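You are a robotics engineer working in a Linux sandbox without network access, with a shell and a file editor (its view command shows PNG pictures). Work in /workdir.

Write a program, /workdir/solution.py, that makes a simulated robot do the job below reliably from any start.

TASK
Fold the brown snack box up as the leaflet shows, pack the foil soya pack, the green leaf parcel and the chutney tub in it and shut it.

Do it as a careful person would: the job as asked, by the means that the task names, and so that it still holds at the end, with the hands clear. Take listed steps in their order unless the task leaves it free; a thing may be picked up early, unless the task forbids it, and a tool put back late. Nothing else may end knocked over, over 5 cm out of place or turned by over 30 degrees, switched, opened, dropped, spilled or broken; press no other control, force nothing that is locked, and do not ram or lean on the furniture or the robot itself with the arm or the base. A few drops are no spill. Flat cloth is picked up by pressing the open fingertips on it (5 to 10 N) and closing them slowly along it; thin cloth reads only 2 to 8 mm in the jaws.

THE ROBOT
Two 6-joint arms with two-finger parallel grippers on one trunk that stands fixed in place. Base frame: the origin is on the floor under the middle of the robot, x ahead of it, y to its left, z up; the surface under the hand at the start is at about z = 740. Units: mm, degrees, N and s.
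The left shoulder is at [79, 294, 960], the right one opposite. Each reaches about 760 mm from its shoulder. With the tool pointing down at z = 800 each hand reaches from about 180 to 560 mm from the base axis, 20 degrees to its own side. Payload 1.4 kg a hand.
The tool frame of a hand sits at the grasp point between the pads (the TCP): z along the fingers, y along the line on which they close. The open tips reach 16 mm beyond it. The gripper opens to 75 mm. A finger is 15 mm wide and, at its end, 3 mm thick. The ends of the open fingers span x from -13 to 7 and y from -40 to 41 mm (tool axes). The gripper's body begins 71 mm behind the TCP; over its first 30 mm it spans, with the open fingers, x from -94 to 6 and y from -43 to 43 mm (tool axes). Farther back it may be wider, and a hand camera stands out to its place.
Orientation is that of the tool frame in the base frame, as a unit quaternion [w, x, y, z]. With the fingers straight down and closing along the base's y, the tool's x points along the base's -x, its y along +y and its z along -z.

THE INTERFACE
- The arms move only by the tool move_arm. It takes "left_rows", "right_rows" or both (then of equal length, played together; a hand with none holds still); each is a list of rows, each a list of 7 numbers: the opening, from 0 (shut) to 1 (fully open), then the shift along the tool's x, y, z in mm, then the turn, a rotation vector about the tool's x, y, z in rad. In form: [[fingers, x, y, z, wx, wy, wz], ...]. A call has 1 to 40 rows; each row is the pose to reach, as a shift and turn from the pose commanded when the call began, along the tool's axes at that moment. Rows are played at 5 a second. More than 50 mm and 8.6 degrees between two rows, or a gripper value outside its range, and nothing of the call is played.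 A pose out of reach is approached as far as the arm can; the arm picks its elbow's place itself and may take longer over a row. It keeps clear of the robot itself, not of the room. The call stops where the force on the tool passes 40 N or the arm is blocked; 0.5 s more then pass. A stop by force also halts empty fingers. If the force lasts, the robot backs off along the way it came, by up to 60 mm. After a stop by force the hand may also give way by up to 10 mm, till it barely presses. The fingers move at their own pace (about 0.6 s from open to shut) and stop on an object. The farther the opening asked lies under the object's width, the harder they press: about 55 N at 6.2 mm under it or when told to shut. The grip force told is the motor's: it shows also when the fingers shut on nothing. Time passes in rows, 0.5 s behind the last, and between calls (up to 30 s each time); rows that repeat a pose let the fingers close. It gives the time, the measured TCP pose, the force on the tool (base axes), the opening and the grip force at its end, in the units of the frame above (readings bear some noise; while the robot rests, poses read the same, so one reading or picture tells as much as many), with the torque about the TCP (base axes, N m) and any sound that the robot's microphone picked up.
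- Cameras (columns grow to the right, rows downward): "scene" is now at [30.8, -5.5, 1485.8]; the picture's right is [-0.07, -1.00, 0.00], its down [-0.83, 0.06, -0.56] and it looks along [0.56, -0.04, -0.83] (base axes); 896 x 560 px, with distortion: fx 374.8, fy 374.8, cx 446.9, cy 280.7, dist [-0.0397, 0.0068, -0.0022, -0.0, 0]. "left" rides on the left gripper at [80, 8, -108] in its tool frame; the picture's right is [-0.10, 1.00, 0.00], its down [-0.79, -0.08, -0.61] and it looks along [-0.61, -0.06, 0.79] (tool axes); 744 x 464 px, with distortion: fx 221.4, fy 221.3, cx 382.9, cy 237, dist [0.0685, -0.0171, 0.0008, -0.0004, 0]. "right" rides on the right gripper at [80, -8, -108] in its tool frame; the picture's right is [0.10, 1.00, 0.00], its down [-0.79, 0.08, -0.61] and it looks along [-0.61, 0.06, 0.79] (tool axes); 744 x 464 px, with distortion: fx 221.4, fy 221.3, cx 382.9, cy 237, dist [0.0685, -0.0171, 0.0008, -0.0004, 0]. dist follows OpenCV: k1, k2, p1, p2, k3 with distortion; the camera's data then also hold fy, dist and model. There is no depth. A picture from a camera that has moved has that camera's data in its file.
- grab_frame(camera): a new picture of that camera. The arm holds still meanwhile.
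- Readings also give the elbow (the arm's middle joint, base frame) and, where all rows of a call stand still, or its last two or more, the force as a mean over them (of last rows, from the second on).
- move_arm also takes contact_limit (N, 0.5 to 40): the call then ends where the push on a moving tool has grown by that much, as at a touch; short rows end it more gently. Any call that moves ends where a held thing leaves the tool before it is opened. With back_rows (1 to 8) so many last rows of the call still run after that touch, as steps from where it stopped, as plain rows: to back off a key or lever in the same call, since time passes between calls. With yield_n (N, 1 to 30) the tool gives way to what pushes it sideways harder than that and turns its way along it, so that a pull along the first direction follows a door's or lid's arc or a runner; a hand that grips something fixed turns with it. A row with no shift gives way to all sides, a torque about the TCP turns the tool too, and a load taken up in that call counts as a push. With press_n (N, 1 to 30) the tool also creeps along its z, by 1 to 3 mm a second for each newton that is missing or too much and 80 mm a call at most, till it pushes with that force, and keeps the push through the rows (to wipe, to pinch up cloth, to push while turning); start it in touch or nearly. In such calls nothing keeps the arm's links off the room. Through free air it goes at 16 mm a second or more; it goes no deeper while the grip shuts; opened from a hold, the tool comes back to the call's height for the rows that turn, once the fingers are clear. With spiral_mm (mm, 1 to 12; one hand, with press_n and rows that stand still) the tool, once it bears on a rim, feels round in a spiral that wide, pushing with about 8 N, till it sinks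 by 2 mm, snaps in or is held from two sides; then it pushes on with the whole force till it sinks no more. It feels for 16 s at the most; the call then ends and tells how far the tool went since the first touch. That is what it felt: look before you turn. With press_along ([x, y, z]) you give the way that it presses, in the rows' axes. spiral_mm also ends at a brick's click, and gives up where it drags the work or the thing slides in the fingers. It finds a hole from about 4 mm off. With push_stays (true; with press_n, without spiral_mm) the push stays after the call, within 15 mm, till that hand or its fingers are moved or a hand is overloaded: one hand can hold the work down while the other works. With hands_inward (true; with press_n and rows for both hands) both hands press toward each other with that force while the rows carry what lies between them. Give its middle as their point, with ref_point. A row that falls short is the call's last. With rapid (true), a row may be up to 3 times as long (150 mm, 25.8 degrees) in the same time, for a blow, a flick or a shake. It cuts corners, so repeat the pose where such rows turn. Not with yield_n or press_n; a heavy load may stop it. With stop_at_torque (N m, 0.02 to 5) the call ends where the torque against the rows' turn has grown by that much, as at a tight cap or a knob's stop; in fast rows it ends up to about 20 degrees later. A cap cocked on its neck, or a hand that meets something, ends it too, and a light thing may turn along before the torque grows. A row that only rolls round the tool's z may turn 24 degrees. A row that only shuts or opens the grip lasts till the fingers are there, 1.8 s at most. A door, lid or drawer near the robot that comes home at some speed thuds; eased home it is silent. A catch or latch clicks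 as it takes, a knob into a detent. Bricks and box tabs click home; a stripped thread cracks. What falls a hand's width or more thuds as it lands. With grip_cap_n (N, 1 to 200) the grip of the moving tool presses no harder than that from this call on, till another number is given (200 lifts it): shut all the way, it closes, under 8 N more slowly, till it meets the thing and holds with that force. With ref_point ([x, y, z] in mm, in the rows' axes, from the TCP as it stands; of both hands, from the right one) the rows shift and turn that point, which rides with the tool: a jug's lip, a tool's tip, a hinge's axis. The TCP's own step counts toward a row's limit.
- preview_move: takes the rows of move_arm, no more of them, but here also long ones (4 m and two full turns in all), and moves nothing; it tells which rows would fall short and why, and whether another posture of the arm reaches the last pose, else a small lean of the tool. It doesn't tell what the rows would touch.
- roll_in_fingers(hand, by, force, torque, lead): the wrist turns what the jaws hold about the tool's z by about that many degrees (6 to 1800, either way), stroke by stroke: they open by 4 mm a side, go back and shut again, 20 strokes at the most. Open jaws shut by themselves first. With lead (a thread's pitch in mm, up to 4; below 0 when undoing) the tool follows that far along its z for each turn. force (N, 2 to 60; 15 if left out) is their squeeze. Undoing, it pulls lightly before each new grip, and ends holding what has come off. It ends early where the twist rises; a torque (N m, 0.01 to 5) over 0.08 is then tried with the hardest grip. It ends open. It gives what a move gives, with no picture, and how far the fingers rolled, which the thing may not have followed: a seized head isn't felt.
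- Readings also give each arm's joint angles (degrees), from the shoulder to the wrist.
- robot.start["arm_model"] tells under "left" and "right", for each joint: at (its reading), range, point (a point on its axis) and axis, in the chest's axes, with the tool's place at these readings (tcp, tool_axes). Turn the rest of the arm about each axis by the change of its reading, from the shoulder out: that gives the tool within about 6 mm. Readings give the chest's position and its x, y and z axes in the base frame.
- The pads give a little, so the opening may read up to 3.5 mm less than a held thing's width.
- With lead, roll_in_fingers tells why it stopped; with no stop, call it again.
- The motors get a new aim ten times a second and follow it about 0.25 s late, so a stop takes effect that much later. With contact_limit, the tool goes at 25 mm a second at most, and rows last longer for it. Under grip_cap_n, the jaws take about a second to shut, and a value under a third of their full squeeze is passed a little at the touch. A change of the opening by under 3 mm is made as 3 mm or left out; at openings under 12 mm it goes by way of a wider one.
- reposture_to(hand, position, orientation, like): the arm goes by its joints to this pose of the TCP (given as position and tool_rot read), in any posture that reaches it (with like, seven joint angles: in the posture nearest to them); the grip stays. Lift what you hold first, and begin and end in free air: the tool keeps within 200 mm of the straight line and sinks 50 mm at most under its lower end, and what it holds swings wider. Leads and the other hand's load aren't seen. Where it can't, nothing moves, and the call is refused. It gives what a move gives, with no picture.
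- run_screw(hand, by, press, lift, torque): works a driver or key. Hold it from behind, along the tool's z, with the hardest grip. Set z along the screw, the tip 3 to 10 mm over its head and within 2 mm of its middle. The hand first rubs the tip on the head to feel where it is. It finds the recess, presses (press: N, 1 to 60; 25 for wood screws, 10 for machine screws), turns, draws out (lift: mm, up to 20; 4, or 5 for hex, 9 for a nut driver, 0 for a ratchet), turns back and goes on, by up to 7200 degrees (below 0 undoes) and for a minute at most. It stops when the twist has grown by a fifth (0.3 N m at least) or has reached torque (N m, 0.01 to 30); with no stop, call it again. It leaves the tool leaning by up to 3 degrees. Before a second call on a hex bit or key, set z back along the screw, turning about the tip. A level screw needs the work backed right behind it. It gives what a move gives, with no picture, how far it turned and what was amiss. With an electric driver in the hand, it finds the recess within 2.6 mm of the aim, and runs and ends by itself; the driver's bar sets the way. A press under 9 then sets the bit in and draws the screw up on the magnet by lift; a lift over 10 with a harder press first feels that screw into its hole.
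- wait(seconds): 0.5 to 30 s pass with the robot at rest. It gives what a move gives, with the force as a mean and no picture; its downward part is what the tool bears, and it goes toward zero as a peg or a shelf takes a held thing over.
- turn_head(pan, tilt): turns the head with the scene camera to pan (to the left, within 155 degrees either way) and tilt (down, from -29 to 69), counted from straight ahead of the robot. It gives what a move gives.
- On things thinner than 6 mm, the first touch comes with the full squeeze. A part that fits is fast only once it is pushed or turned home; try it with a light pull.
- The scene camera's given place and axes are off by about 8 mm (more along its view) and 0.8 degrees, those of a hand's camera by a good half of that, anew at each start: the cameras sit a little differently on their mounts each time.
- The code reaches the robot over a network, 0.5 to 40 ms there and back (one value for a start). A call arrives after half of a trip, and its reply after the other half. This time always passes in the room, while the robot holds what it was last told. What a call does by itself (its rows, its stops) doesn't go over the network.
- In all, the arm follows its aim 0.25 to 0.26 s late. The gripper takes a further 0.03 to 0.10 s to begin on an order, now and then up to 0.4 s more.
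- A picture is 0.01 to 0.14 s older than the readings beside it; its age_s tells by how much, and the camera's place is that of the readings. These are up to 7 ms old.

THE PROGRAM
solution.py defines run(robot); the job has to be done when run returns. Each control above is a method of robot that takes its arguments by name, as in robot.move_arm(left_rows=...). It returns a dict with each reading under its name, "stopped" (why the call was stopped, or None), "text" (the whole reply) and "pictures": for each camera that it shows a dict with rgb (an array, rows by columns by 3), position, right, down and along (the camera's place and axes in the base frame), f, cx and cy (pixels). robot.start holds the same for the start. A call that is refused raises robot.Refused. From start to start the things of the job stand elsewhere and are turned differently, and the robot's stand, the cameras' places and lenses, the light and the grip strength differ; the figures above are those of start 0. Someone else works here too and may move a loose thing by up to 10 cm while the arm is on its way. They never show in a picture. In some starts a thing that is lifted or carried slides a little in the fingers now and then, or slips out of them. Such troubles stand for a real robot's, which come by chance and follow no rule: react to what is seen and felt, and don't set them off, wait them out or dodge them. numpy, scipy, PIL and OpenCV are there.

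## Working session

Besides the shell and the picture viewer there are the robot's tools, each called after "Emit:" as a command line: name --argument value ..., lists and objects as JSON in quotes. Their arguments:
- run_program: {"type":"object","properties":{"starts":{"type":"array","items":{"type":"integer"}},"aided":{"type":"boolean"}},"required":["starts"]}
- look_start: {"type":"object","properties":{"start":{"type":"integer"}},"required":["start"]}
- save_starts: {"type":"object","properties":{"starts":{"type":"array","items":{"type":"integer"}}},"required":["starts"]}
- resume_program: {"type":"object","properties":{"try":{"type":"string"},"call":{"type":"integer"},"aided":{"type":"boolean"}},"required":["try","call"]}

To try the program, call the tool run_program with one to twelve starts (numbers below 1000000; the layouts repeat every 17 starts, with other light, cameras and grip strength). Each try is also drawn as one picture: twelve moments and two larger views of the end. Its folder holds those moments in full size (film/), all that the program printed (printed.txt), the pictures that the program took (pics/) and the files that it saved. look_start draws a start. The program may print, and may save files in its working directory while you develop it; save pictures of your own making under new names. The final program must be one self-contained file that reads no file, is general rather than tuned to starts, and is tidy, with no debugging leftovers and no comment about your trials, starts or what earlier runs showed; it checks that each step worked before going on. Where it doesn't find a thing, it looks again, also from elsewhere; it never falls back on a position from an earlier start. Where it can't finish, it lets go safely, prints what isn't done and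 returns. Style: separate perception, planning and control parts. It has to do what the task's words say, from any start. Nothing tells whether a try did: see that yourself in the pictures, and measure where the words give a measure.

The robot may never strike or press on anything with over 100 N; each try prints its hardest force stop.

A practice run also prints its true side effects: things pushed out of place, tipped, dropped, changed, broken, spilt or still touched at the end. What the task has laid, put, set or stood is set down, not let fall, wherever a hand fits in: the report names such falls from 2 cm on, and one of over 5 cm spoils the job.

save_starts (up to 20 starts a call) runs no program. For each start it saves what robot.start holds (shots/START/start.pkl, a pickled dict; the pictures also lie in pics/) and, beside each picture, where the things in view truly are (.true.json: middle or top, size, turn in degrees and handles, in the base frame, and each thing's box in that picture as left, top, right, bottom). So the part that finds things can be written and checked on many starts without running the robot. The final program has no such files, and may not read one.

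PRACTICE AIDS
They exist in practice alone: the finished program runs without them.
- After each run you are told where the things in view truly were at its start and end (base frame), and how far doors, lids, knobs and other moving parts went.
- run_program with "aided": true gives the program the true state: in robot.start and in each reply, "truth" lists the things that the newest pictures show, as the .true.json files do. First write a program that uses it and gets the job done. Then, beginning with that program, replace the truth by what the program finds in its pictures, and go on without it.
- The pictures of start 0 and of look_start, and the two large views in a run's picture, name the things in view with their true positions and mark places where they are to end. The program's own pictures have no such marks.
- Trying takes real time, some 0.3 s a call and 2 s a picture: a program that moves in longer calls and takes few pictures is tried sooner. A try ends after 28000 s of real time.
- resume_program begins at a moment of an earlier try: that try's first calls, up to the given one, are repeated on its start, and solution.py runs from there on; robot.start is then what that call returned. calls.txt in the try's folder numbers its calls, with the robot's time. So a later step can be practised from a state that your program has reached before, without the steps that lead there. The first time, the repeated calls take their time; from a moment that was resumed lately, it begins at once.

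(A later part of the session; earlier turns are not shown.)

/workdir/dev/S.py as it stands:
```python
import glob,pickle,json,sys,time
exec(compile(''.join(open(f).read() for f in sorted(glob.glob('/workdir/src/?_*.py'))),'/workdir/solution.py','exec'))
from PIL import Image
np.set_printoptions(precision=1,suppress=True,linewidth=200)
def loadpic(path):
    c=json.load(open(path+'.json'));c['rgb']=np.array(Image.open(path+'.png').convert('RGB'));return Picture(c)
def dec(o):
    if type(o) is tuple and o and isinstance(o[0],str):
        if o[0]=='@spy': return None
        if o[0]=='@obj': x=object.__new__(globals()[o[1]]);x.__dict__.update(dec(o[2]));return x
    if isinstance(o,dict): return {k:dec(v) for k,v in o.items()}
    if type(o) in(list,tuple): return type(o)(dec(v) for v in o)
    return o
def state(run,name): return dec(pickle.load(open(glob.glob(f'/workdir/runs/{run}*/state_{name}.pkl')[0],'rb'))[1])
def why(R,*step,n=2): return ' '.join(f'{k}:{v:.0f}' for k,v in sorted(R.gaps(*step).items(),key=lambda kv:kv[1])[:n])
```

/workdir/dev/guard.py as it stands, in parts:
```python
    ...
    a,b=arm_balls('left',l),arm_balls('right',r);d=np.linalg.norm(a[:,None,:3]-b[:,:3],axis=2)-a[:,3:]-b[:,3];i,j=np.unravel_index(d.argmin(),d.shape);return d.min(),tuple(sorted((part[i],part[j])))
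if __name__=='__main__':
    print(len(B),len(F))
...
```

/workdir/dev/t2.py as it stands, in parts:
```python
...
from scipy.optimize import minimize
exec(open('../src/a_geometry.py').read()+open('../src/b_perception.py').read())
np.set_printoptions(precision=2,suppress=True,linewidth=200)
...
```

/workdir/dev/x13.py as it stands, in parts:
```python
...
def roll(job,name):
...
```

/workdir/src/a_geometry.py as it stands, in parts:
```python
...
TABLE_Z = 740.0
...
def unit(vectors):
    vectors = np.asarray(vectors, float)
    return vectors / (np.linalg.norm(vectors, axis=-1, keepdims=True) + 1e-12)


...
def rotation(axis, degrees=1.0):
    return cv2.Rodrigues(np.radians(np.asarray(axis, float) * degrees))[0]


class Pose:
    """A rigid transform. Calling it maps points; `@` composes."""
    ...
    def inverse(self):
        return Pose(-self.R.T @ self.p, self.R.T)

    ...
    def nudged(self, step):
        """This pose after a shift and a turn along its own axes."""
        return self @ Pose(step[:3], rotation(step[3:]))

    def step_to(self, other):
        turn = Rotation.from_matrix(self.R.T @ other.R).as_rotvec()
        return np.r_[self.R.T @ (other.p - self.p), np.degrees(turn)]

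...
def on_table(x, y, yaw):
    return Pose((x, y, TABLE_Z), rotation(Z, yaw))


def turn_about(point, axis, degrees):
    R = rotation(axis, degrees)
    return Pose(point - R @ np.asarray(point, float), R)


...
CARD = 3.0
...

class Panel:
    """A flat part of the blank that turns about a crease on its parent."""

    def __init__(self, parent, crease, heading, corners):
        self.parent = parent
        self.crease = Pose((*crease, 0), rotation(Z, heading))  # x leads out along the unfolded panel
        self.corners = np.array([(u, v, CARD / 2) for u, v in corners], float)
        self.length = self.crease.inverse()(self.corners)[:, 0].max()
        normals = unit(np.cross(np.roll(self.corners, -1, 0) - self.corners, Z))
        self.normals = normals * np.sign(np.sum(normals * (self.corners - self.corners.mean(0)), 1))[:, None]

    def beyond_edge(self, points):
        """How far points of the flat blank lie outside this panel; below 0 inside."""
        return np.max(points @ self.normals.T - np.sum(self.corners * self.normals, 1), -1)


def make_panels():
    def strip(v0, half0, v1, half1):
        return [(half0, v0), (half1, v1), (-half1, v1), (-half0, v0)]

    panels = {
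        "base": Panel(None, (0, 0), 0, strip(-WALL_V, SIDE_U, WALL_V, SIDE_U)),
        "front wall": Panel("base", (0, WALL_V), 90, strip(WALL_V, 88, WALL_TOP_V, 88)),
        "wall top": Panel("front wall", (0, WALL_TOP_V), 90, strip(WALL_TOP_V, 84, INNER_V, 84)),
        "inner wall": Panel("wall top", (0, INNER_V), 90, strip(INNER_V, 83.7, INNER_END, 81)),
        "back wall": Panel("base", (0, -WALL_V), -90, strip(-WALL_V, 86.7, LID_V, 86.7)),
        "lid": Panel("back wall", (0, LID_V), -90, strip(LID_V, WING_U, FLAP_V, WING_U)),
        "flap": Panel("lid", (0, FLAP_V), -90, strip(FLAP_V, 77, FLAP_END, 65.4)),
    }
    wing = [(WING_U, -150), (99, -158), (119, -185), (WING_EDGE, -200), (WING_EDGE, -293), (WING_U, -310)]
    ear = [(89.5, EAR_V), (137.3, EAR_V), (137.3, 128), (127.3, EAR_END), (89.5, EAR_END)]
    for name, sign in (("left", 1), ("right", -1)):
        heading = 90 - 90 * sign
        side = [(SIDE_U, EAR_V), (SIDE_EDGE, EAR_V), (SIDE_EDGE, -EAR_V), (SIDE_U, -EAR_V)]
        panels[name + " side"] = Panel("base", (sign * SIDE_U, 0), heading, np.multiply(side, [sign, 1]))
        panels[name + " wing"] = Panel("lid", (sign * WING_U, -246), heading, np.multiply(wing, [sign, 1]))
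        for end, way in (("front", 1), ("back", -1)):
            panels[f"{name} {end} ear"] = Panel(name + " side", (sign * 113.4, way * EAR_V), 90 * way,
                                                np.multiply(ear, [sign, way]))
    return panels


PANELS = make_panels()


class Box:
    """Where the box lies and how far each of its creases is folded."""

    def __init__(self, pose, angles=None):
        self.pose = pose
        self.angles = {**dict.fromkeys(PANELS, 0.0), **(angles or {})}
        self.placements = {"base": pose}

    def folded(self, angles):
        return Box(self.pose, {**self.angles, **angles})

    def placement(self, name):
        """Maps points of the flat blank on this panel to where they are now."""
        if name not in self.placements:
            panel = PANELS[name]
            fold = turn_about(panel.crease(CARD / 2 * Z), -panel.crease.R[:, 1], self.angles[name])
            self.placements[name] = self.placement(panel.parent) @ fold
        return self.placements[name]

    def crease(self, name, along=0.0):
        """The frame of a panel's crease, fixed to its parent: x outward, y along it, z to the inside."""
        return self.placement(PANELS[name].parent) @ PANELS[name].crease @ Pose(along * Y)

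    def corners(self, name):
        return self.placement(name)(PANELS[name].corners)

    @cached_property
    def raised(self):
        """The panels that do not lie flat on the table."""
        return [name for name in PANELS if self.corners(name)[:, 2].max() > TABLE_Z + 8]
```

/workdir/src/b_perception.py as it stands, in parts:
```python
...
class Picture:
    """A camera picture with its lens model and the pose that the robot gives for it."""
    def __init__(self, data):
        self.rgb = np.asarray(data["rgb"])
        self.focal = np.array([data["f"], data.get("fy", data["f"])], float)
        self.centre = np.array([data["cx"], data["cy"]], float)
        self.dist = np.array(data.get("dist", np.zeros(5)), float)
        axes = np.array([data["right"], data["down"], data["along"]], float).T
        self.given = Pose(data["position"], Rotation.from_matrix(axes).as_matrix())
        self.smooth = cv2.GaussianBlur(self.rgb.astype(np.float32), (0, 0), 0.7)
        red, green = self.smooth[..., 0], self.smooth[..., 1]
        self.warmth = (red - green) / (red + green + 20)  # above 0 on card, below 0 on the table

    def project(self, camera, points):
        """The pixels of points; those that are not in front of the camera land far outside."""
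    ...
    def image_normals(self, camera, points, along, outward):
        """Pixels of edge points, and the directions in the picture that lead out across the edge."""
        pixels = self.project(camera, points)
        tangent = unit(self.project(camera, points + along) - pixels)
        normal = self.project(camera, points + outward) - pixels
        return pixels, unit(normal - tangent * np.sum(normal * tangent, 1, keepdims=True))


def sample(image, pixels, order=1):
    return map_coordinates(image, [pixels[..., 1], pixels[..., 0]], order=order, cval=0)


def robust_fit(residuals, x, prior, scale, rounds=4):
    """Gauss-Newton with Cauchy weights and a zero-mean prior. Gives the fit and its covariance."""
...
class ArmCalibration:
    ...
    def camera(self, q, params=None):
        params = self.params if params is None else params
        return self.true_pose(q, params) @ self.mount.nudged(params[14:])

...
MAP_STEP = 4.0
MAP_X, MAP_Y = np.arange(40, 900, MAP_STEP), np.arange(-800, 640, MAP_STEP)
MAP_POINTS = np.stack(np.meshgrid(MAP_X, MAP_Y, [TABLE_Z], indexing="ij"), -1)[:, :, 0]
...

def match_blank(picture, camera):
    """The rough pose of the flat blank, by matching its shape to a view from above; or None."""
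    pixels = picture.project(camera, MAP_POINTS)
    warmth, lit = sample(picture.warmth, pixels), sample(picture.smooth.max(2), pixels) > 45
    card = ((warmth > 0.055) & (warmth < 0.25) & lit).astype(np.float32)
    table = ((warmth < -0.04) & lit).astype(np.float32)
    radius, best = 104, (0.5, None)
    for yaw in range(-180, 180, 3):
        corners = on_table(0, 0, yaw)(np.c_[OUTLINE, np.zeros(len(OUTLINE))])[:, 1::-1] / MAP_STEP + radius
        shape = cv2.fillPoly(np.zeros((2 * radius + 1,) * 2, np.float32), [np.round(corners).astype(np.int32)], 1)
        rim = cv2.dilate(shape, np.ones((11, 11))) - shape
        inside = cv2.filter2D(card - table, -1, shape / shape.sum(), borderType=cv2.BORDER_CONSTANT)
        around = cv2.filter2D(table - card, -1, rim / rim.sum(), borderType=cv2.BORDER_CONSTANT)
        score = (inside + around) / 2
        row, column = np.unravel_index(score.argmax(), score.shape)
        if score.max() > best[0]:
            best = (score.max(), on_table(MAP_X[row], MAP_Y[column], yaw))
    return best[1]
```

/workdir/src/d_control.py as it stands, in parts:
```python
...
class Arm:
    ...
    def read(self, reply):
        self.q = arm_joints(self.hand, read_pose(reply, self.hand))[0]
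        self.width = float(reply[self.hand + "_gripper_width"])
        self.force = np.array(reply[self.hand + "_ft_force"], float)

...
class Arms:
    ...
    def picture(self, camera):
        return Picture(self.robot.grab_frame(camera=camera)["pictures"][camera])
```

```bash
cd /workdir; python - <<'EOF'
f='src/a_geometry.py';s=open(f).read()
i=s.index('class Panel:');j=s.index('def make_panels')
s=s[:i]+'''class Panel:
    """A flat part of the blank that turns about a crease on its parent."""

    def __init__(self, parent, crease, heading, corners):
        self.parent = parent
        self.crease = Pose((*crease, 0), rotation(Z, heading))  # x leads out along the unfolded panel
        self.corners = np.array([(u, v, CARD / 2) for u, v in corners], float)
        self.length = self.crease.inverse()(self.corners)[:, 0].max()
        normals = unit(np.cross(np.roll(self.corners, -1, 0) - self.corners, Z))
        self.normals = normals * np.sign(np.sum(normals * (self.corners - self.corners.mean(0)), 1))[:, None]
        edges = np.c_[self.normals, -np.sum(self.corners * self.normals, 1)]
        self.planes = np.vstack([[0, 0, 1, -CARD / 2], np.resize(edges, (6, 4))])  # its own, then those of its edges


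'''+s[j:]
i=s.index('PANELS = make_panels()')
s=s[:i]+'''PANELS = make_panels()
SIDES = ("right side", "left side")
FRONT_STRIP = ("front wall", "wall top", "inner wall")
LID_PARTS = ("back wall", "lid", "flap", "left wing", "right wing")


def carried_by(names):
    """These panels and all that hang on them."""
    children = [name for name, panel in PANELS.items() if panel.parent in names]
    return [*names, *carried_by(children)] if children else list(names)


class Box:
    """Where the box lies and how far each of its creases is folded."""

    def __init__(self, pose, angles=None):
        self.pose = pose
        self.angles = {**dict.fromkeys(PANELS, 0.0), **(angles or {})}
        self.placements = {"base": pose}

    def folded(self, angles):
        return Box(self.pose, {**self.angles, **angles})

    def moved(self, pose):
        return Box(pose, self.angles)

    def placement(self, name):
        """Maps points of the flat blank on this panel to where they are now."""
        if name not in self.placements:
            panel = PANELS[name]
            fold = turn_about(panel.crease(CARD / 2 * Z), -panel.crease.R[:, 1], self.angles[name])
            self.placements[name] = self.placement(panel.parent) @ fold
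        return self.placements[name]

    def crease(self, name, along=0.0):
        """The frame of a panel's crease, fixed to its parent: x outward, y along it, z to the inside."""
        return self.placement(PANELS[name].parent) @ PANELS[name].crease @ Pose(along * Y)

    def corners(self, name):
        return self.placement(name)(PANELS[name].corners)

    @cached_property
    def raised(self):
        """For each panel, whether it stands off the table."""
        return np.array([self.corners(name)[:, 2].max() > TABLE_Z + 8 for name in PANELS])

    @cached_property
    def planes(self):
        flatten = [self.placement(name).inverse() for name in PANELS]
        return np.array([panel.planes @ np.vstack([np.c_[pose.R, pose.p], [0, 0, 0, 1]])
                         for panel, pose in zip(PANELS.values(), flatten)])

    def offsets(self, points):
        """For each panel and point: its height over the panel, then how far it is beyond each edge."""
        return self.planes[..., :3] @ np.transpose(points) + self.planes[..., 3:]

    def distances(self, points):
        """From each panel to each point."""
        offsets = self.offsets(points)
        return np.hypot(offsets[:, 0], np.maximum(offsets[:, 1:].max(1), 0)) - CARD / 2


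class Rim:
    """Points along the edges and creases of all panels."""

    def __init__(self, spacing):
        rows, self.names = [], []
        for name, panel in PANELS.items():
            hinges = [child.crease.inverse() for child in PANELS.values() if child.parent == name]
            for a, b, normal in zip(panel.corners, np.roll(panel.corners, -1, 0), panel.normals):
                count = int(np.linalg.norm(b - a) / spacing)
                if all(abs(hinge((a + b) / 2)[0]) > 1 for hinge in hinges):
                    on_crease = abs(panel.crease.inverse()((a + b) / 2)[0]) < 1
                    rows += [(a + (k + 0.5) / count * (b - a), unit(b - a), normal, on_crease) for k in range(count)]
                    self.names += [name] * count
        self.points, self.along, self.outward, self.on_crease = map(np.array, zip(*rows))
        self.owner = np.array([list(PANELS).index(name) for name in self.names])

    def of(self, box):
        """The points on a box, with the directions along the edge and out of the panel."""
        poses = [box.placement(name) for name in PANELS]
        R, p = np.array([pose.R for pose in poses])[self.owner], np.array([pose.p for pose in poses])[self.owner]
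        points, along, outward = np.einsum("nij,knj->kni", R, [self.points, self.along, self.outward])
        return points + p, along, outward


# ---- the things to pack ----

ITEM_HEIGHT = 21.0
TUB, SOYA, LEAF = "chutney tub", "foil soya pack", "green leaf parcel"
ITEM_SIZES = {TUB: (48.0, 48.0), SOYA: (106.0, 54.0), LEAF: (110.0, 40.0)}
'''
open(f,'w').write(s)
f='src/b_perception.py';s=open(f).read()
s=s.replace("""        self.warmth = (red - green) / (red + green + 20)  # above 0 on card, below 0 on the table
""","""        self.warmth = (red - green) / (red + green + 20)  # above 0 on card, below 0 on the table
        self.light = np.log(red + green + 30)
""")
i=s.index('def match_blank')
s=s[:i]+'''def match_box(picture, camera, box, turns):
    """The rough pose of the box, by matching its shape to a view from above; or None."""
    pixels = picture.project(camera, MAP_POINTS)
    warmth, lit = sample(picture.warmth, pixels), sample(picture.smooth.max(2), pixels) > 40
    card = ((warmth > 0.055) & (warmth < 0.25) & lit).astype(np.float32)
    table = ((warmth < -0.04) & lit).astype(np.float32)
    radius, best = 120, (0.45, None)
    for turn in turns:
        turned, shape = box.moved(box.pose @ Pose(R=rotation(Z, turn))), np.zeros((2 * radius + 1,) * 2, np.float32)
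        for name in PANELS:
            rays = turned.corners(name) - camera.p
            shadow = camera.p + rays * (TABLE_Z - camera.p[2]) / rays[:, 2:] - box.pose.p
            cv2.fillPoly(shape, [np.round(shadow[:, 1::-1] / MAP_STEP + radius).astype(np.int32)], 1)
        rim = cv2.dilate(shape, np.ones((11, 11))) - shape
        inside = cv2.filter2D(card - table, -1, shape / shape.sum(), borderType=cv2.BORDER_CONSTANT)
        around = cv2.filter2D(table - card, -1, rim / rim.sum(), borderType=cv2.BORDER_CONSTANT)
        score = (inside + around) / 2
        row, column = np.unravel_index(score.argmax(), score.shape)
        if score.max() > best[0]:
            best = (score.max(), box.moved(on_table(MAP_X[row], MAP_Y[column], turned.pose.yaw)))
    return best[1]


class BoxTracker:
    """Fits the pose and the creases of the box to the edges in a picture."""

    RIM = Rim(6.0)

    def __init__(self, picture, camera):
        self.picture, self.camera = picture, camera

    def visible_edges(self, box, ignored=()):
        """Which points of the rim the camera sees, their pixels and their normals in the picture."""
        points, along, outward = self.RIM.of(box)
        at_point, at_camera = box.offsets(points), box.offsets([self.camera.p])
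        share = at_point[:, :1] / (at_point[:, :1] - at_camera[:, :1] + 1e-9)
        crossing = (at_point + share * (at_camera - at_point))[:, 1:].max(1)
        hidden = (share[:, 0] > 0) & (share[:, 0] < 1) & (np.abs(at_point[:, 0]) > 2) & (crossing < 1)
        flat = np.array([box.angles[name] < 25 for name in PANELS])[self.RIM.owner]
        skipped = np.array([name in ignored for name in PANELS])[self.RIM.owner]
        seen = ~(hidden.any(0) | (flat & self.RIM.on_crease) | skipped)
        return seen, *self.picture.image_normals(self.camera, points[seen], along[seen], outward[seen])

    def edge_strength(self, pixels, normals, reach):
        """Steps along each normal, how much the picture looks like an edge of card there, and its warmth."""
        steps = np.arange(-reach - 1, reach + 1.1, 0.5)
        line = pixels[:, None] + normals[:, None] * steps[:, None]
        warmth, light = sample(self.picture.warmth, line), sample(self.picture.light, line)
        strength = np.hypot(np.maximum(warmth[:, :-4] - warmth[:, 4:], 0) / 0.07, (light[:, :-4] - light[:, 4:]) / 0.2)
        return steps[2:-2], strength, warmth

    def agreement(self, box):
        """For each visible point of the rim: above 0 where the picture bears it out."""
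        steps, strength, warmth = self.edge_strength(*self.visible_edges(box)[1:], 1.5)
        return np.max(np.tanh(strength**2) * (1 - (steps / 2.5)**2), 1) - 0.3 - 0.7 * (warmth.max(1) < 0)

    def refine(self, box, free, reaches, ignored=()):
        def changed(x):
            return Box(box.pose.nudged([x[0], x[1], 0, 0, 0, x[2]]),
                       {**box.angles, **{name: box.angles[name] + turn for name, turn in zip(free, x[3:])}})

        x = np.zeros(3 + len(free))
        for reach in reaches:
            seen, pixels, normals = self.visible_edges(changed(x), ignored)
            steps, strength, _ = self.edge_strength(pixels, normals, reach)
            weights = (strength / (strength.max(1, keepdims=True) + 1e-9))**6 + 1e-9
            weights *= np.abs(steps - steps[strength.argmax(1), None]) < 1.3
            edges = pixels + normals * (weights @ steps / weights.sum(1))[:, None]
            trust = np.clip(strength.max(1) - 0.4, 0, 1)

            def misses(x):
                places = self.picture.project(self.camera, self.RIM.of(changed(x))[0][seen])
                return trust * np.sum((places - edges) * normals, 1)

            x, _ = robust_fit(misses, x, [10, 10, 4] + [4] * len(free), 0.3 + reach / 6, rounds=2)
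        return changed(x)

    def track(self, box, guesses=({},)):
        """The box as it is now, given where it should be and sets of angles that it may have; or None."""
        free = list(guesses[0])
        starts = [box] + [match_box(self.picture, self.camera, box.folded(angles), range(-45, 46, 3))
                          for angles in guesses[:2]]
        best = (0.25, None, None)
        for start in filter(None, starts):
            start = self.refine(start, [], (5, 3), carried_by(free))
            if best[1] and np.abs(start.pose.step_to(best[1].pose)).max() < 1.5:
                continue
            found = max((start.folded(angles) for angles in guesses), key=lambda guess: self.agreement(guess).sum())
            found = self.refine(found, free, (3, 2, 1.5))
            best = max(best, (self.agreement(found).mean(), start, found), key=lambda fit: fit[0])
        return best[2]
'''
open(f,'w').write(s)
EOF
cd dev; cat > trk.py <<'EOF'
from S import *
import itertools
def grid(**r): return [dict(zip([k.replace('_',' ') for k in r],v)) for v in itertools.product(*r.values())]
def load(f):
    d=pickle.load(open(f,'rb'));v=[v for v in d['views'] if v[0]=='scene']
    if not v: return
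    t=dec(d['true']);return Picture(v[0][1]),dec(v[0][2]),Box(t.pose,t.angles),{h:abs(dec(a).place[1])==430 for h,a in d['aims'].items()}
def draw(p,cam,boxes,k=3):
    c=p.project(cam,boxes[0].pose([0,-70,0])).astype(int);o=c-[170,90];im=cv2.resize(p.rgb[o[1]:o[1]+170,o[0]:o[0]+330],None,fx=k,fy=k,interpolation=cv2.INTER_CUBIC)
    for b,col in zip(boxes,((255,255,0),(0,255,255))):
        for q in BoxTracker(p,cam).visible_edges(b)[1]: cv2.circle(im,tuple(((q-o+.5)*k-.5).round().astype(int).tolist()),0,col,-1)
    return im
if __name__=='__main__':
  last=None
  for f in sorted(glob.glob('../runs/*/look_*.pkl')):
    r=load(f)
    if not r or not all(r[3].values()): continue
    p,cam,t,_=r;key=[round(a/10) for a in t.angles.values()]
    if key==last: continue
    last=key;T=BoxTracker(p,cam);o=[];t0=time.time()
    b=T.track(t.moved(t.pose.nudged([20,-30,0,0,0,8])))
    if not b: print(f,'lost',T.agreement(t).mean());continue
    for n in PANELS:
        if n in('base','wall top'): continue
        g=max((b.folded({n:a}) for a in range(-20,110,4)),key=lambda g:T.agreement(g).sum());g=T.refine(g,[n],(3,2,1.5));e=g.angles[n]-t.angles[n]
        if abs(e)>3: o.append(f"{''.join(w[0] for w in n.split())}{t.angles[n]:.0f}{e:+.0f}")
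    print(f[8:11],f[-8:-4],t.pose.step_to(b.pose)[[0,1,5]],f'{T.agreement(b).mean():.2f}',*o)
EOF
time python trk.py
```

```text
050 0276 [-0.6  0.4  0.7] 0.46 iw97+11 lfe90-9 rs90-21 rfe90-8
057 0442 [0.  1.3 0.6] 0.41 iw100+9 lfe90-7 rs89-21 rw88+4 rfe90-7 rbe89-4
059 0398 [0.1 1.  0.2] 0.45 lw56-45 lfe90-4 rs89-18 rfe90-4 rbe91-84
059 0491 [0.  0.2 0.2] 0.61 iw101-5 f92+3 ls89-9 lfe90+10 lbe90-10 rs91+7 rw90+21 rfe90+11 rbe90-11
060 0403 [0.5 1.3 0.1] 0.47 fw90-7 iw100+5 lfe90-6 rs89-19 rbe91-85
065 0511 [ 0.5  1.1 -0.1] 0.39 lfe90+13 rs89-19 rw88+3 rfe90-5
066 0464 [1.  2.1 0.1] 0.49 lfe90+5 rs89-19 rfe90+4 rbe91-84
067 0511 [-0.1  1.8 -0. ] 0.63 l94-6 f85-9 lw89-40 lfe90+3 lbe90-11 rs90+5 rw88-7 rbe90-10
real	0m13.171s
user	0m11.807s
sys	0m0.382s
```

```bash
cd /workdir; ls; ls dev src runs | head -150; wc -l src/*.py dev/*.py
```

```text
dev
pics
runs
shots
solution.py
src
start0
dev:
L
S.py
build.py
cal.pkl
cal.py
cal2.py
cal3.pkl
cal3.py
cal4.py
dbg.py
dry.py
e1.py
e2.py
e3.py
e4.py
e5.py
e6.py
fake.py
fing.py
guard.py
guard2.py
lg.py
lib0.py
lidlib.py
log.pkl
maps.py
mont.py
outl.py
pnp.py
shots.pkl
t1.py
t10.py
t2.py
t3.py
t4.py
t5.py
t6.py
t7.py
t8.py
t9.py
trk.py
vis.py
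x1.py
x10.py
x11.py
x12.py
x13.py
x14.py
x15.py
x16.py
x2.py
x3.py
x4.py
x5.py
x6.py
x7.py
x8.py
x9.py

runs:
002_start4
003_start1
004_start1
005_start1
006_start1
007_start1
008_start1
009_start4
010_start4
011_start4
012_start1
012_start13
012_start7
013_start14
013_start31
014_start16
015_start16
016_start16
017_start16
018_start16
019_start16
020_start16
021_start6
022_start6
023_start6
024_start6
025_start6
026_start6
027_start6
028_start6
029_start6
030_start6
031_start6
032_start6
033_start6
034_start6
035_start6
036_start6
037_start6
038_start6
039_start6
040_start6
041_start6
042_start6
043_start6
044_start6
045_start6
046_start6
047_start6
048_start6
049_start6
050_start6
051_start6
052_start6
053_start6
054_start6
055_start6
056_start6
057_start6
058_start6
059_start6
060_start6
061_start6
062_start6
063_start6
064_start6
065_start6
066_start6
067_start6

src:
a_geometry.py
b_perception.py
c_planning.py
d_control.py
e_job.py
   316 src/a_geometry.py
   269 src/b_perception.py
   252 src/c_planning.py
   183 src/d_control.py
   273 src/e_job.py
    15 dev/S.py
    10 dev/build.py
    24 dev/cal.py
    25 dev/cal2.py
    21 dev/cal3.py
    47 dev/cal4.py
    72 dev/dbg.py
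    27 dev/dry.py
    37 dev/e1.py
    24 dev/e2.py
    43 dev/e3.py
    26 dev/e4.py
    15 dev/e5.py
    29 dev/e6.py
    61 dev/fake.py
    34 dev/fing.py
    17 dev/guard.py
    22 dev/guard2.py
     4 dev/lg.py
   116 dev/lib0.py
    35 dev/lidlib.py
    21 dev/maps.py
    21 dev/mont.py
    17 dev/outl.py
    62 dev/pnp.py
    31 dev/t1.py
    10 dev/t10.py
    42 dev/t2.py
    22 dev/t3.py
    17 dev/t4.py
     9 dev/t5.py
    31 dev/t6.py
    39 dev/t7.py
     7 dev/t8.py
    10 dev/t9.py
    27 dev/trk.py
     9 dev/vis.py
    45 dev/x1.py
    46 dev/x10.py
    31 dev/x11.py
    28 dev/x12.py
    45 dev/x13.py
    46 dev/x14.py
    23 dev/x15.py
    30 dev/x16.py
    10 dev/x2.py
    28 dev/x3.py
    41 dev/x4.py
    16 dev/x5.py
    16 dev/x6.py
    17 dev/x7.py
    38 dev/x8.py
    22 dev/x9.py
  2854 total
```

```bash
cd /workdir/src; cat a_geometry.py
```

```text
"""Fold a snack box from its flat blank, pack three items in it and shut it.

The file has five parts: geometry (poses, the arms, the box), perception, planning, control and
the job itself. Units are mm, degrees and N.
"""
import re
from contextlib import suppress
from functools import cached_property

import cv2
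import numpy as np
from scipy.ndimage import map_coordinates
from scipy.spatial.transform import Rotation

# ======================================================================================
# Geometry: poses, arm kinematics and the model of the box
# ======================================================================================

X, Y, Z = np.eye(3)
HANDS = ("left", "right")
SIDE = {"left": 1, "right": -1}
TABLE_Z = 740.0
JAW_SPAN = 75.0
TIP_LENGTH = 16.0


class Failed(Exception):
    """A step of the job could not be done."""


def unit(vectors):
    vectors = np.asarray(vectors, float)
    return vectors / (np.linalg.norm(vectors, axis=-1, keepdims=True) + 1e-12)


def sin(degrees):
    return np.sin(np.radians(degrees))


def cos(degrees):
    return np.cos(np.radians(degrees))


def atan2(y, x):
    return np.degrees(np.arctan2(y, x))


def wrap(degrees, period=360):
    return (degrees + period / 2) % period - period / 2


def rotation(axis, degrees=1.0):
    return cv2.Rodrigues(np.radians(np.asarray(axis, float) * degrees))[0]


class Pose:
    """A rigid transform. Calling it maps points; `@` composes."""

    def __init__(self, p=(0, 0, 0), R=None):
        self.p = np.array(p, float)
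        self.R = np.eye(3) if R is None else R

    def __call__(self, points):
        return np.asarray(points, float) @ self.R.T + self.p

    def __matmul__(self, other):
        return Pose(self(other.p), self.R @ other.R)

    def inverse(self):
        return Pose(-self.R.T @ self.p, self.R.T)

    def shifted(self, shift):
        return Pose(self.p + shift, self.R)

    def nudged(self, step):
        """This pose after a shift and a turn along its own axes."""
        return self @ Pose(step[:3], rotation(step[3:]))

    def step_to(self, other):
        turn = Rotation.from_matrix(self.R.T @ other.R).as_rotvec()
        return np.r_[self.R.T @ (other.p - self.p), np.degrees(turn)]

    @property
    def yaw(self):
        return atan2(self.R[1, 0], self.R[0, 0])


def on_table(x, y, yaw):
    return Pose((x, y, TABLE_Z), rotation(Z, yaw))


def turn_about(point, axis, degrees):
    R = rotation(axis, degrees)
    return Pose(point - R @ np.asarray(point, float), R)


# ---- the arms ----

JOINT_RANGE = np.array([[-148, 173], [-88, 118], [2, 175], [-88, 88], [2, 178], [-118, 118]])
JOINT_STIFFNESS = np.array([80, 80, 80, 10, 10, 10.0])  # N m / rad
UPPER_ARM, FOREARM, WRIST_LINK, ELBOW_BEND = 264.0, 252.2, 74.0, 13.77
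WRIST_IN_TOOL = np.array([-44.0, 0.0, -166.3])


def arm_root(hand):
    return np.array([60.0, 300.0 * SIDE[hand], 960.0])


def arm_chain(hand, q):
    """The tool's pose, and a point on and the direction of each joint's axis."""
    side = SIDE[hand]
    radial = np.array([cos(q[0]), -side * sin(q[0]), 0])
    lateral = np.array([-radial[1], radial[0], 0])

    def link(pitch):
        return radial * sin(pitch) + Z * cos(pitch)

    root = arm_root(hand)
    shoulder = root + 20 * radial
    elbow = shoulder + UPPER_ARM * link(q[1])
    knuckle = elbow + FOREARM * link(q[1] + q[2] - ELBOW_BEND)
    ahead, across = link(q[1:4].sum()), link(q[1:4].sum() + 90)
    wrist = knuckle + WRIST_LINK * ahead
    R = np.stack([across, lateral, ahead], 1) @ rotation(X, -side * (q[4] - 90)) @ rotation(Z, -side * q[5])
    points = np.array([root, shoulder, elbow, knuckle, wrist, wrist])
    axes = np.array([-side * Z, lateral, lateral, lateral, -side * across, -side * R[:, 2]])
    return Pose(wrist - R @ WRIST_IN_TOOL, R), points, axes


def arm_joints(hand, tool, offsets=0.0):
    """The joint readings for a tool pose, and how far they stay inside the arm's limits."""
    side = SIDE[hand]
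    wrist = tool(WRIST_IN_TOOL) - arm_root(hand)
    radial = unit(wrist * [1, 1, 0])
    lateral = np.array([-radial[1], radial[0], 0])
    fingers = tool.R[:, 2]
    pitch = atan2(fingers @ radial, fingers[2]) % 360
    reach = wrist @ radial - WRIST_LINK * sin(pitch) - 20
    height = wrist[2] - WRIST_LINK * cos(pitch)
    slack = UPPER_ARM + FOREARM - np.hypot(reach, height)
    span = np.clip(np.hypot(reach, height), 20, UPPER_ARM + FOREARM - 1e-6)
    at_shoulder = np.degrees(np.arccos((UPPER_ARM**2 + span**2 - FOREARM**2) / (2 * UPPER_ARM * span)))
    at_elbow = np.degrees(np.arccos((UPPER_ARM**2 + FOREARM**2 - span**2) / (2 * UPPER_ARM * FOREARM)))
    shoulder, elbow = 90 - atan2(height, reach) - at_shoulder, ELBOW_BEND + 180 - at_elbow
    across = tool.R.T @ (radial * cos(pitch) - Z * sin(pitch))
    q = np.array([-side * atan2(radial[1], radial[0]), shoulder, elbow, pitch - shoulder - elbow,
                  90 + side * np.degrees(np.arcsin(np.clip(fingers @ lateral, -1, 1))),
                  side * atan2(across[1], across[0])]) - offsets
    return q, min(np.min(q - JOINT_RANGE[:, 0]), np.min(JOINT_RANGE[:, 1] - q), slack / 2)


def arm_jacobian(hand, q, point):
    """Velocity (m) and spin (rad) of a point of the tool for each radian of each joint."""
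    _, points, axes = arm_chain(hand, q)
    return np.hstack([np.cross(axes, (point - points) / 1000), axes]).T


# ---- the box ----
# Its frame lies on the table under the middle of the base: u across the box toward its left side,
# v toward the front wall, z up.

CARD = 3.0
SIDE_U, SIDE_EDGE, EAR_V, EAR_END = 86.7, 139.1, 88.0, 148.1
WALL_V, WALL_TOP_V, INNER_V, INNER_END = 91.5, 144.5, 151.5, 202.5
LID_V, FLAP_V, FLAP_END, WING_U, WING_EDGE = -145.0, -317.5, -361.3, 82.0, 126.7

HALF_OUTLINE = [(30.5, 202.4), (32, 205.4), (62, 205.4), (63.5, 202.4), (80.9, 202.4), (83.7, 151.5),
                (89.5, 148.1), (127.3, 148.1), (137.3, 128), (137.3, 89), (139.1, 88), (139.1, -88), (137.2, -89),
                (137.2, -128), (127.3, -148.1), (100, -148.1), (90, -149), (98.9, -158.1), (109, -169),
                (119, -184.7), (126.7, -200.3), (126.7, -292.8), (84.1, -309.4), (76.9, -317.4), (65.4, -361.3)]
OUTLINE = np.array(HALF_OUTLINE + [(-u, v) for u, v in HALF_OUTLINE[::-1]], float)


def outline_samples(spacing=4.0):
    """Points along the straight stretches of the blank's outline, with their outward normals."""
    points, normals = [], []
    for a, b in zip(OUTLINE, np.roll(OUTLINE, -1, 0)):
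        length, along = np.linalg.norm(b - a), unit(b - a)
        if length > 14:
            for s in np.linspace(3, length - 3, int(length / spacing)):
                points.append([*(a + s * along), 0])
                normals.append([-along[1], along[0], 0])
    return np.array(points), np.array(normals)


class Panel:
    """A flat part of the blank that turns about a crease on its parent."""

    def __init__(self, parent, crease, heading, corners):
        self.parent = parent
        self.crease = Pose((*crease, 0), rotation(Z, heading))  # x leads out along the unfolded panel
        self.corners = np.array([(u, v, CARD / 2) for u, v in corners], float)
        self.length = self.crease.inverse()(self.corners)[:, 0].max()
        normals = unit(np.cross(np.roll(self.corners, -1, 0) - self.corners, Z))
        self.normals = normals * np.sign(np.sum(normals * (self.corners - self.corners.mean(0)), 1))[:, None]
        edges = np.c_[self.normals, -np.sum(self.corners * self.normals, 1)]
        self.planes = np.vstack([[0, 0, 1, -CARD / 2], np.resize(edges, (6, 4))])  # its own, then those of its edges


def make_panels():
    def strip(v0, half0, v1, half1):
        return [(half0, v0), (half1, v1), (-half1, v1), (-half0, v0)]

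    panels = {
        "base": Panel(None, (0, 0), 0, strip(-WALL_V, SIDE_U, WALL_V, SIDE_U)),
        "front wall": Panel("base", (0, WALL_V), 90, strip(WALL_V, 88, WALL_TOP_V, 88)),
        "wall top": Panel("front wall", (0, WALL_TOP_V), 90, strip(WALL_TOP_V, 84, INNER_V, 84)),
        "inner wall": Panel("wall top", (0, INNER_V), 90, strip(INNER_V, 83.7, INNER_END, 81)),
        "back wall": Panel("base", (0, -WALL_V), -90, strip(-WALL_V, 86.7, LID_V, 86.7)),
        "lid": Panel("back wall", (0, LID_V), -90, strip(LID_V, WING_U, FLAP_V, WING_U)),
        "flap": Panel("lid", (0, FLAP_V), -90, strip(FLAP_V, 77, FLAP_END, 65.4)),
    }
    wing = [(WING_U, -150), (99, -158), (119, -185), (WING_EDGE, -200), (WING_EDGE, -293), (WING_U, -310)]
    ear = [(89.5, EAR_V), (137.3, EAR_V), (137.3, 128), (127.3, EAR_END), (89.5, EAR_END)]
    for name, sign in (("left", 1), ("right", -1)):
        heading = 90 - 90 * sign
        side = [(SIDE_U, EAR_V), (SIDE_EDGE, EAR_V), (SIDE_EDGE, -EAR_V), (SIDE_U, -EAR_V)]
        panels[name + " side"] = Panel("base", (sign * SIDE_U, 0), heading, np.multiply(side, [sign, 1]))
        panels[name + " wing"] = Panel("lid", (sign * WING_U, -246), heading, np.multiply(wing, [sign, 1]))
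        for end, way in (("front", 1), ("back", -1)):
            panels[f"{name} {end} ear"] = Panel(name + " side", (sign * 113.4, way * EAR_V), 90 * way,
                                                np.multiply(ear, [sign, way]))
    return panels


PANELS = make_panels()
SIDES = ("right side", "left side")
FRONT_STRIP = ("front wall", "wall top", "inner wall")
LID_PARTS = ("back wall", "lid", "flap", "left wing", "right wing")


def carried_by(names):
    """These panels and all that hang on them."""
    children = [name for name, panel in PANELS.items() if panel.parent in names]
    return [*names, *carried_by(children)] if children else list(names)


class Box:
    """Where the box lies and how far each of its creases is folded."""

    def __init__(self, pose, angles=None):
        self.pose = pose
        self.angles = {**dict.fromkeys(PANELS, 0.0), **(angles or {})}
        self.placements = {"base": pose}

    def folded(self, angles):
        return Box(self.pose, {**self.angles, **angles})

    def moved(self, pose):
        return Box(pose, self.angles)

    def placement(self, name):
        """Maps points of the flat blank on this panel to where they are now."""
        if name not in self.placements:
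            panel = PANELS[name]
            fold = turn_about(panel.crease(CARD / 2 * Z), -panel.crease.R[:, 1], self.angles[name])
            self.placements[name] = self.placement(panel.parent) @ fold
        return self.placements[name]

    def crease(self, name, along=0.0):
        """The frame of a panel's crease, fixed to its parent: x outward, y along it, z to the inside."""
        return self.placement(PANELS[name].parent) @ PANELS[name].crease @ Pose(along * Y)

    def corners(self, name):
        return self.placement(name)(PANELS[name].corners)

    @cached_property
    def raised(self):
        """For each panel, whether it stands off the table."""
        return np.array([self.corners(name)[:, 2].max() > TABLE_Z + 8 for name in PANELS])

    @cached_property
    def planes(self):
        flatten = [self.placement(name).inverse() for name in PANELS]
        return np.array([panel.planes @ np.vstack([np.c_[pose.R, pose.p], [0, 0, 0, 1]])
                         for panel, pose in zip(PANELS.values(), flatten)])

    def offsets(self, points):
        """For each panel and point: its height over the panel, then how far it is beyond each edge."""
        return self.planes[..., :3] @ np.transpose(points) + self.planes[..., 3:]

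    def distances(self, points):
        """From each panel to each point."""
        offsets = self.offsets(points)
        return np.hypot(offsets[:, 0], np.maximum(offsets[:, 1:].max(1), 0)) - CARD / 2


class Rim:
    """Points along the edges and creases of all panels."""

    def __init__(self, spacing):
        rows, self.names = [], []
        for name, panel in PANELS.items():
            hinges = [child.crease.inverse() for child in PANELS.values() if child.parent == name]
            for a, b, normal in zip(panel.corners, np.roll(panel.corners, -1, 0), panel.normals):
                count = int(np.linalg.norm(b - a) / spacing)
                if all(abs(hinge((a + b) / 2)[0]) > 1 for hinge in hinges):
                    on_crease = abs(panel.crease.inverse()((a + b) / 2)[0]) < 1
                    rows += [(a + (k + 0.5) / count * (b - a), unit(b - a), normal, on_crease) for k in range(count)]
                    self.names += [name] * count
        self.points, self.along, self.outward, self.on_crease = map(np.array, zip(*rows))
        self.owner = np.array([list(PANELS).index(name) for name in self.names])

    def of(self, box):
        """The points on a box, with the directions along the edge and out of the panel."""
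        poses = [box.placement(name) for name in PANELS]
        R, p = np.array([pose.R for pose in poses])[self.owner], np.array([pose.p for pose in poses])[self.owner]
        points, along, outward = np.einsum("nij,knj->kni", R, [self.points, self.along, self.outward])
        return points + p, along, outward


# ---- the things to pack ----

ITEM_HEIGHT = 21.0
TUB, SOYA, LEAF = "chutney tub", "foil soya pack", "green leaf parcel"
ITEM_SIZES = {TUB: (48.0, 48.0), SOYA: (106.0, 54.0), LEAF: (110.0, 40.0)}
```

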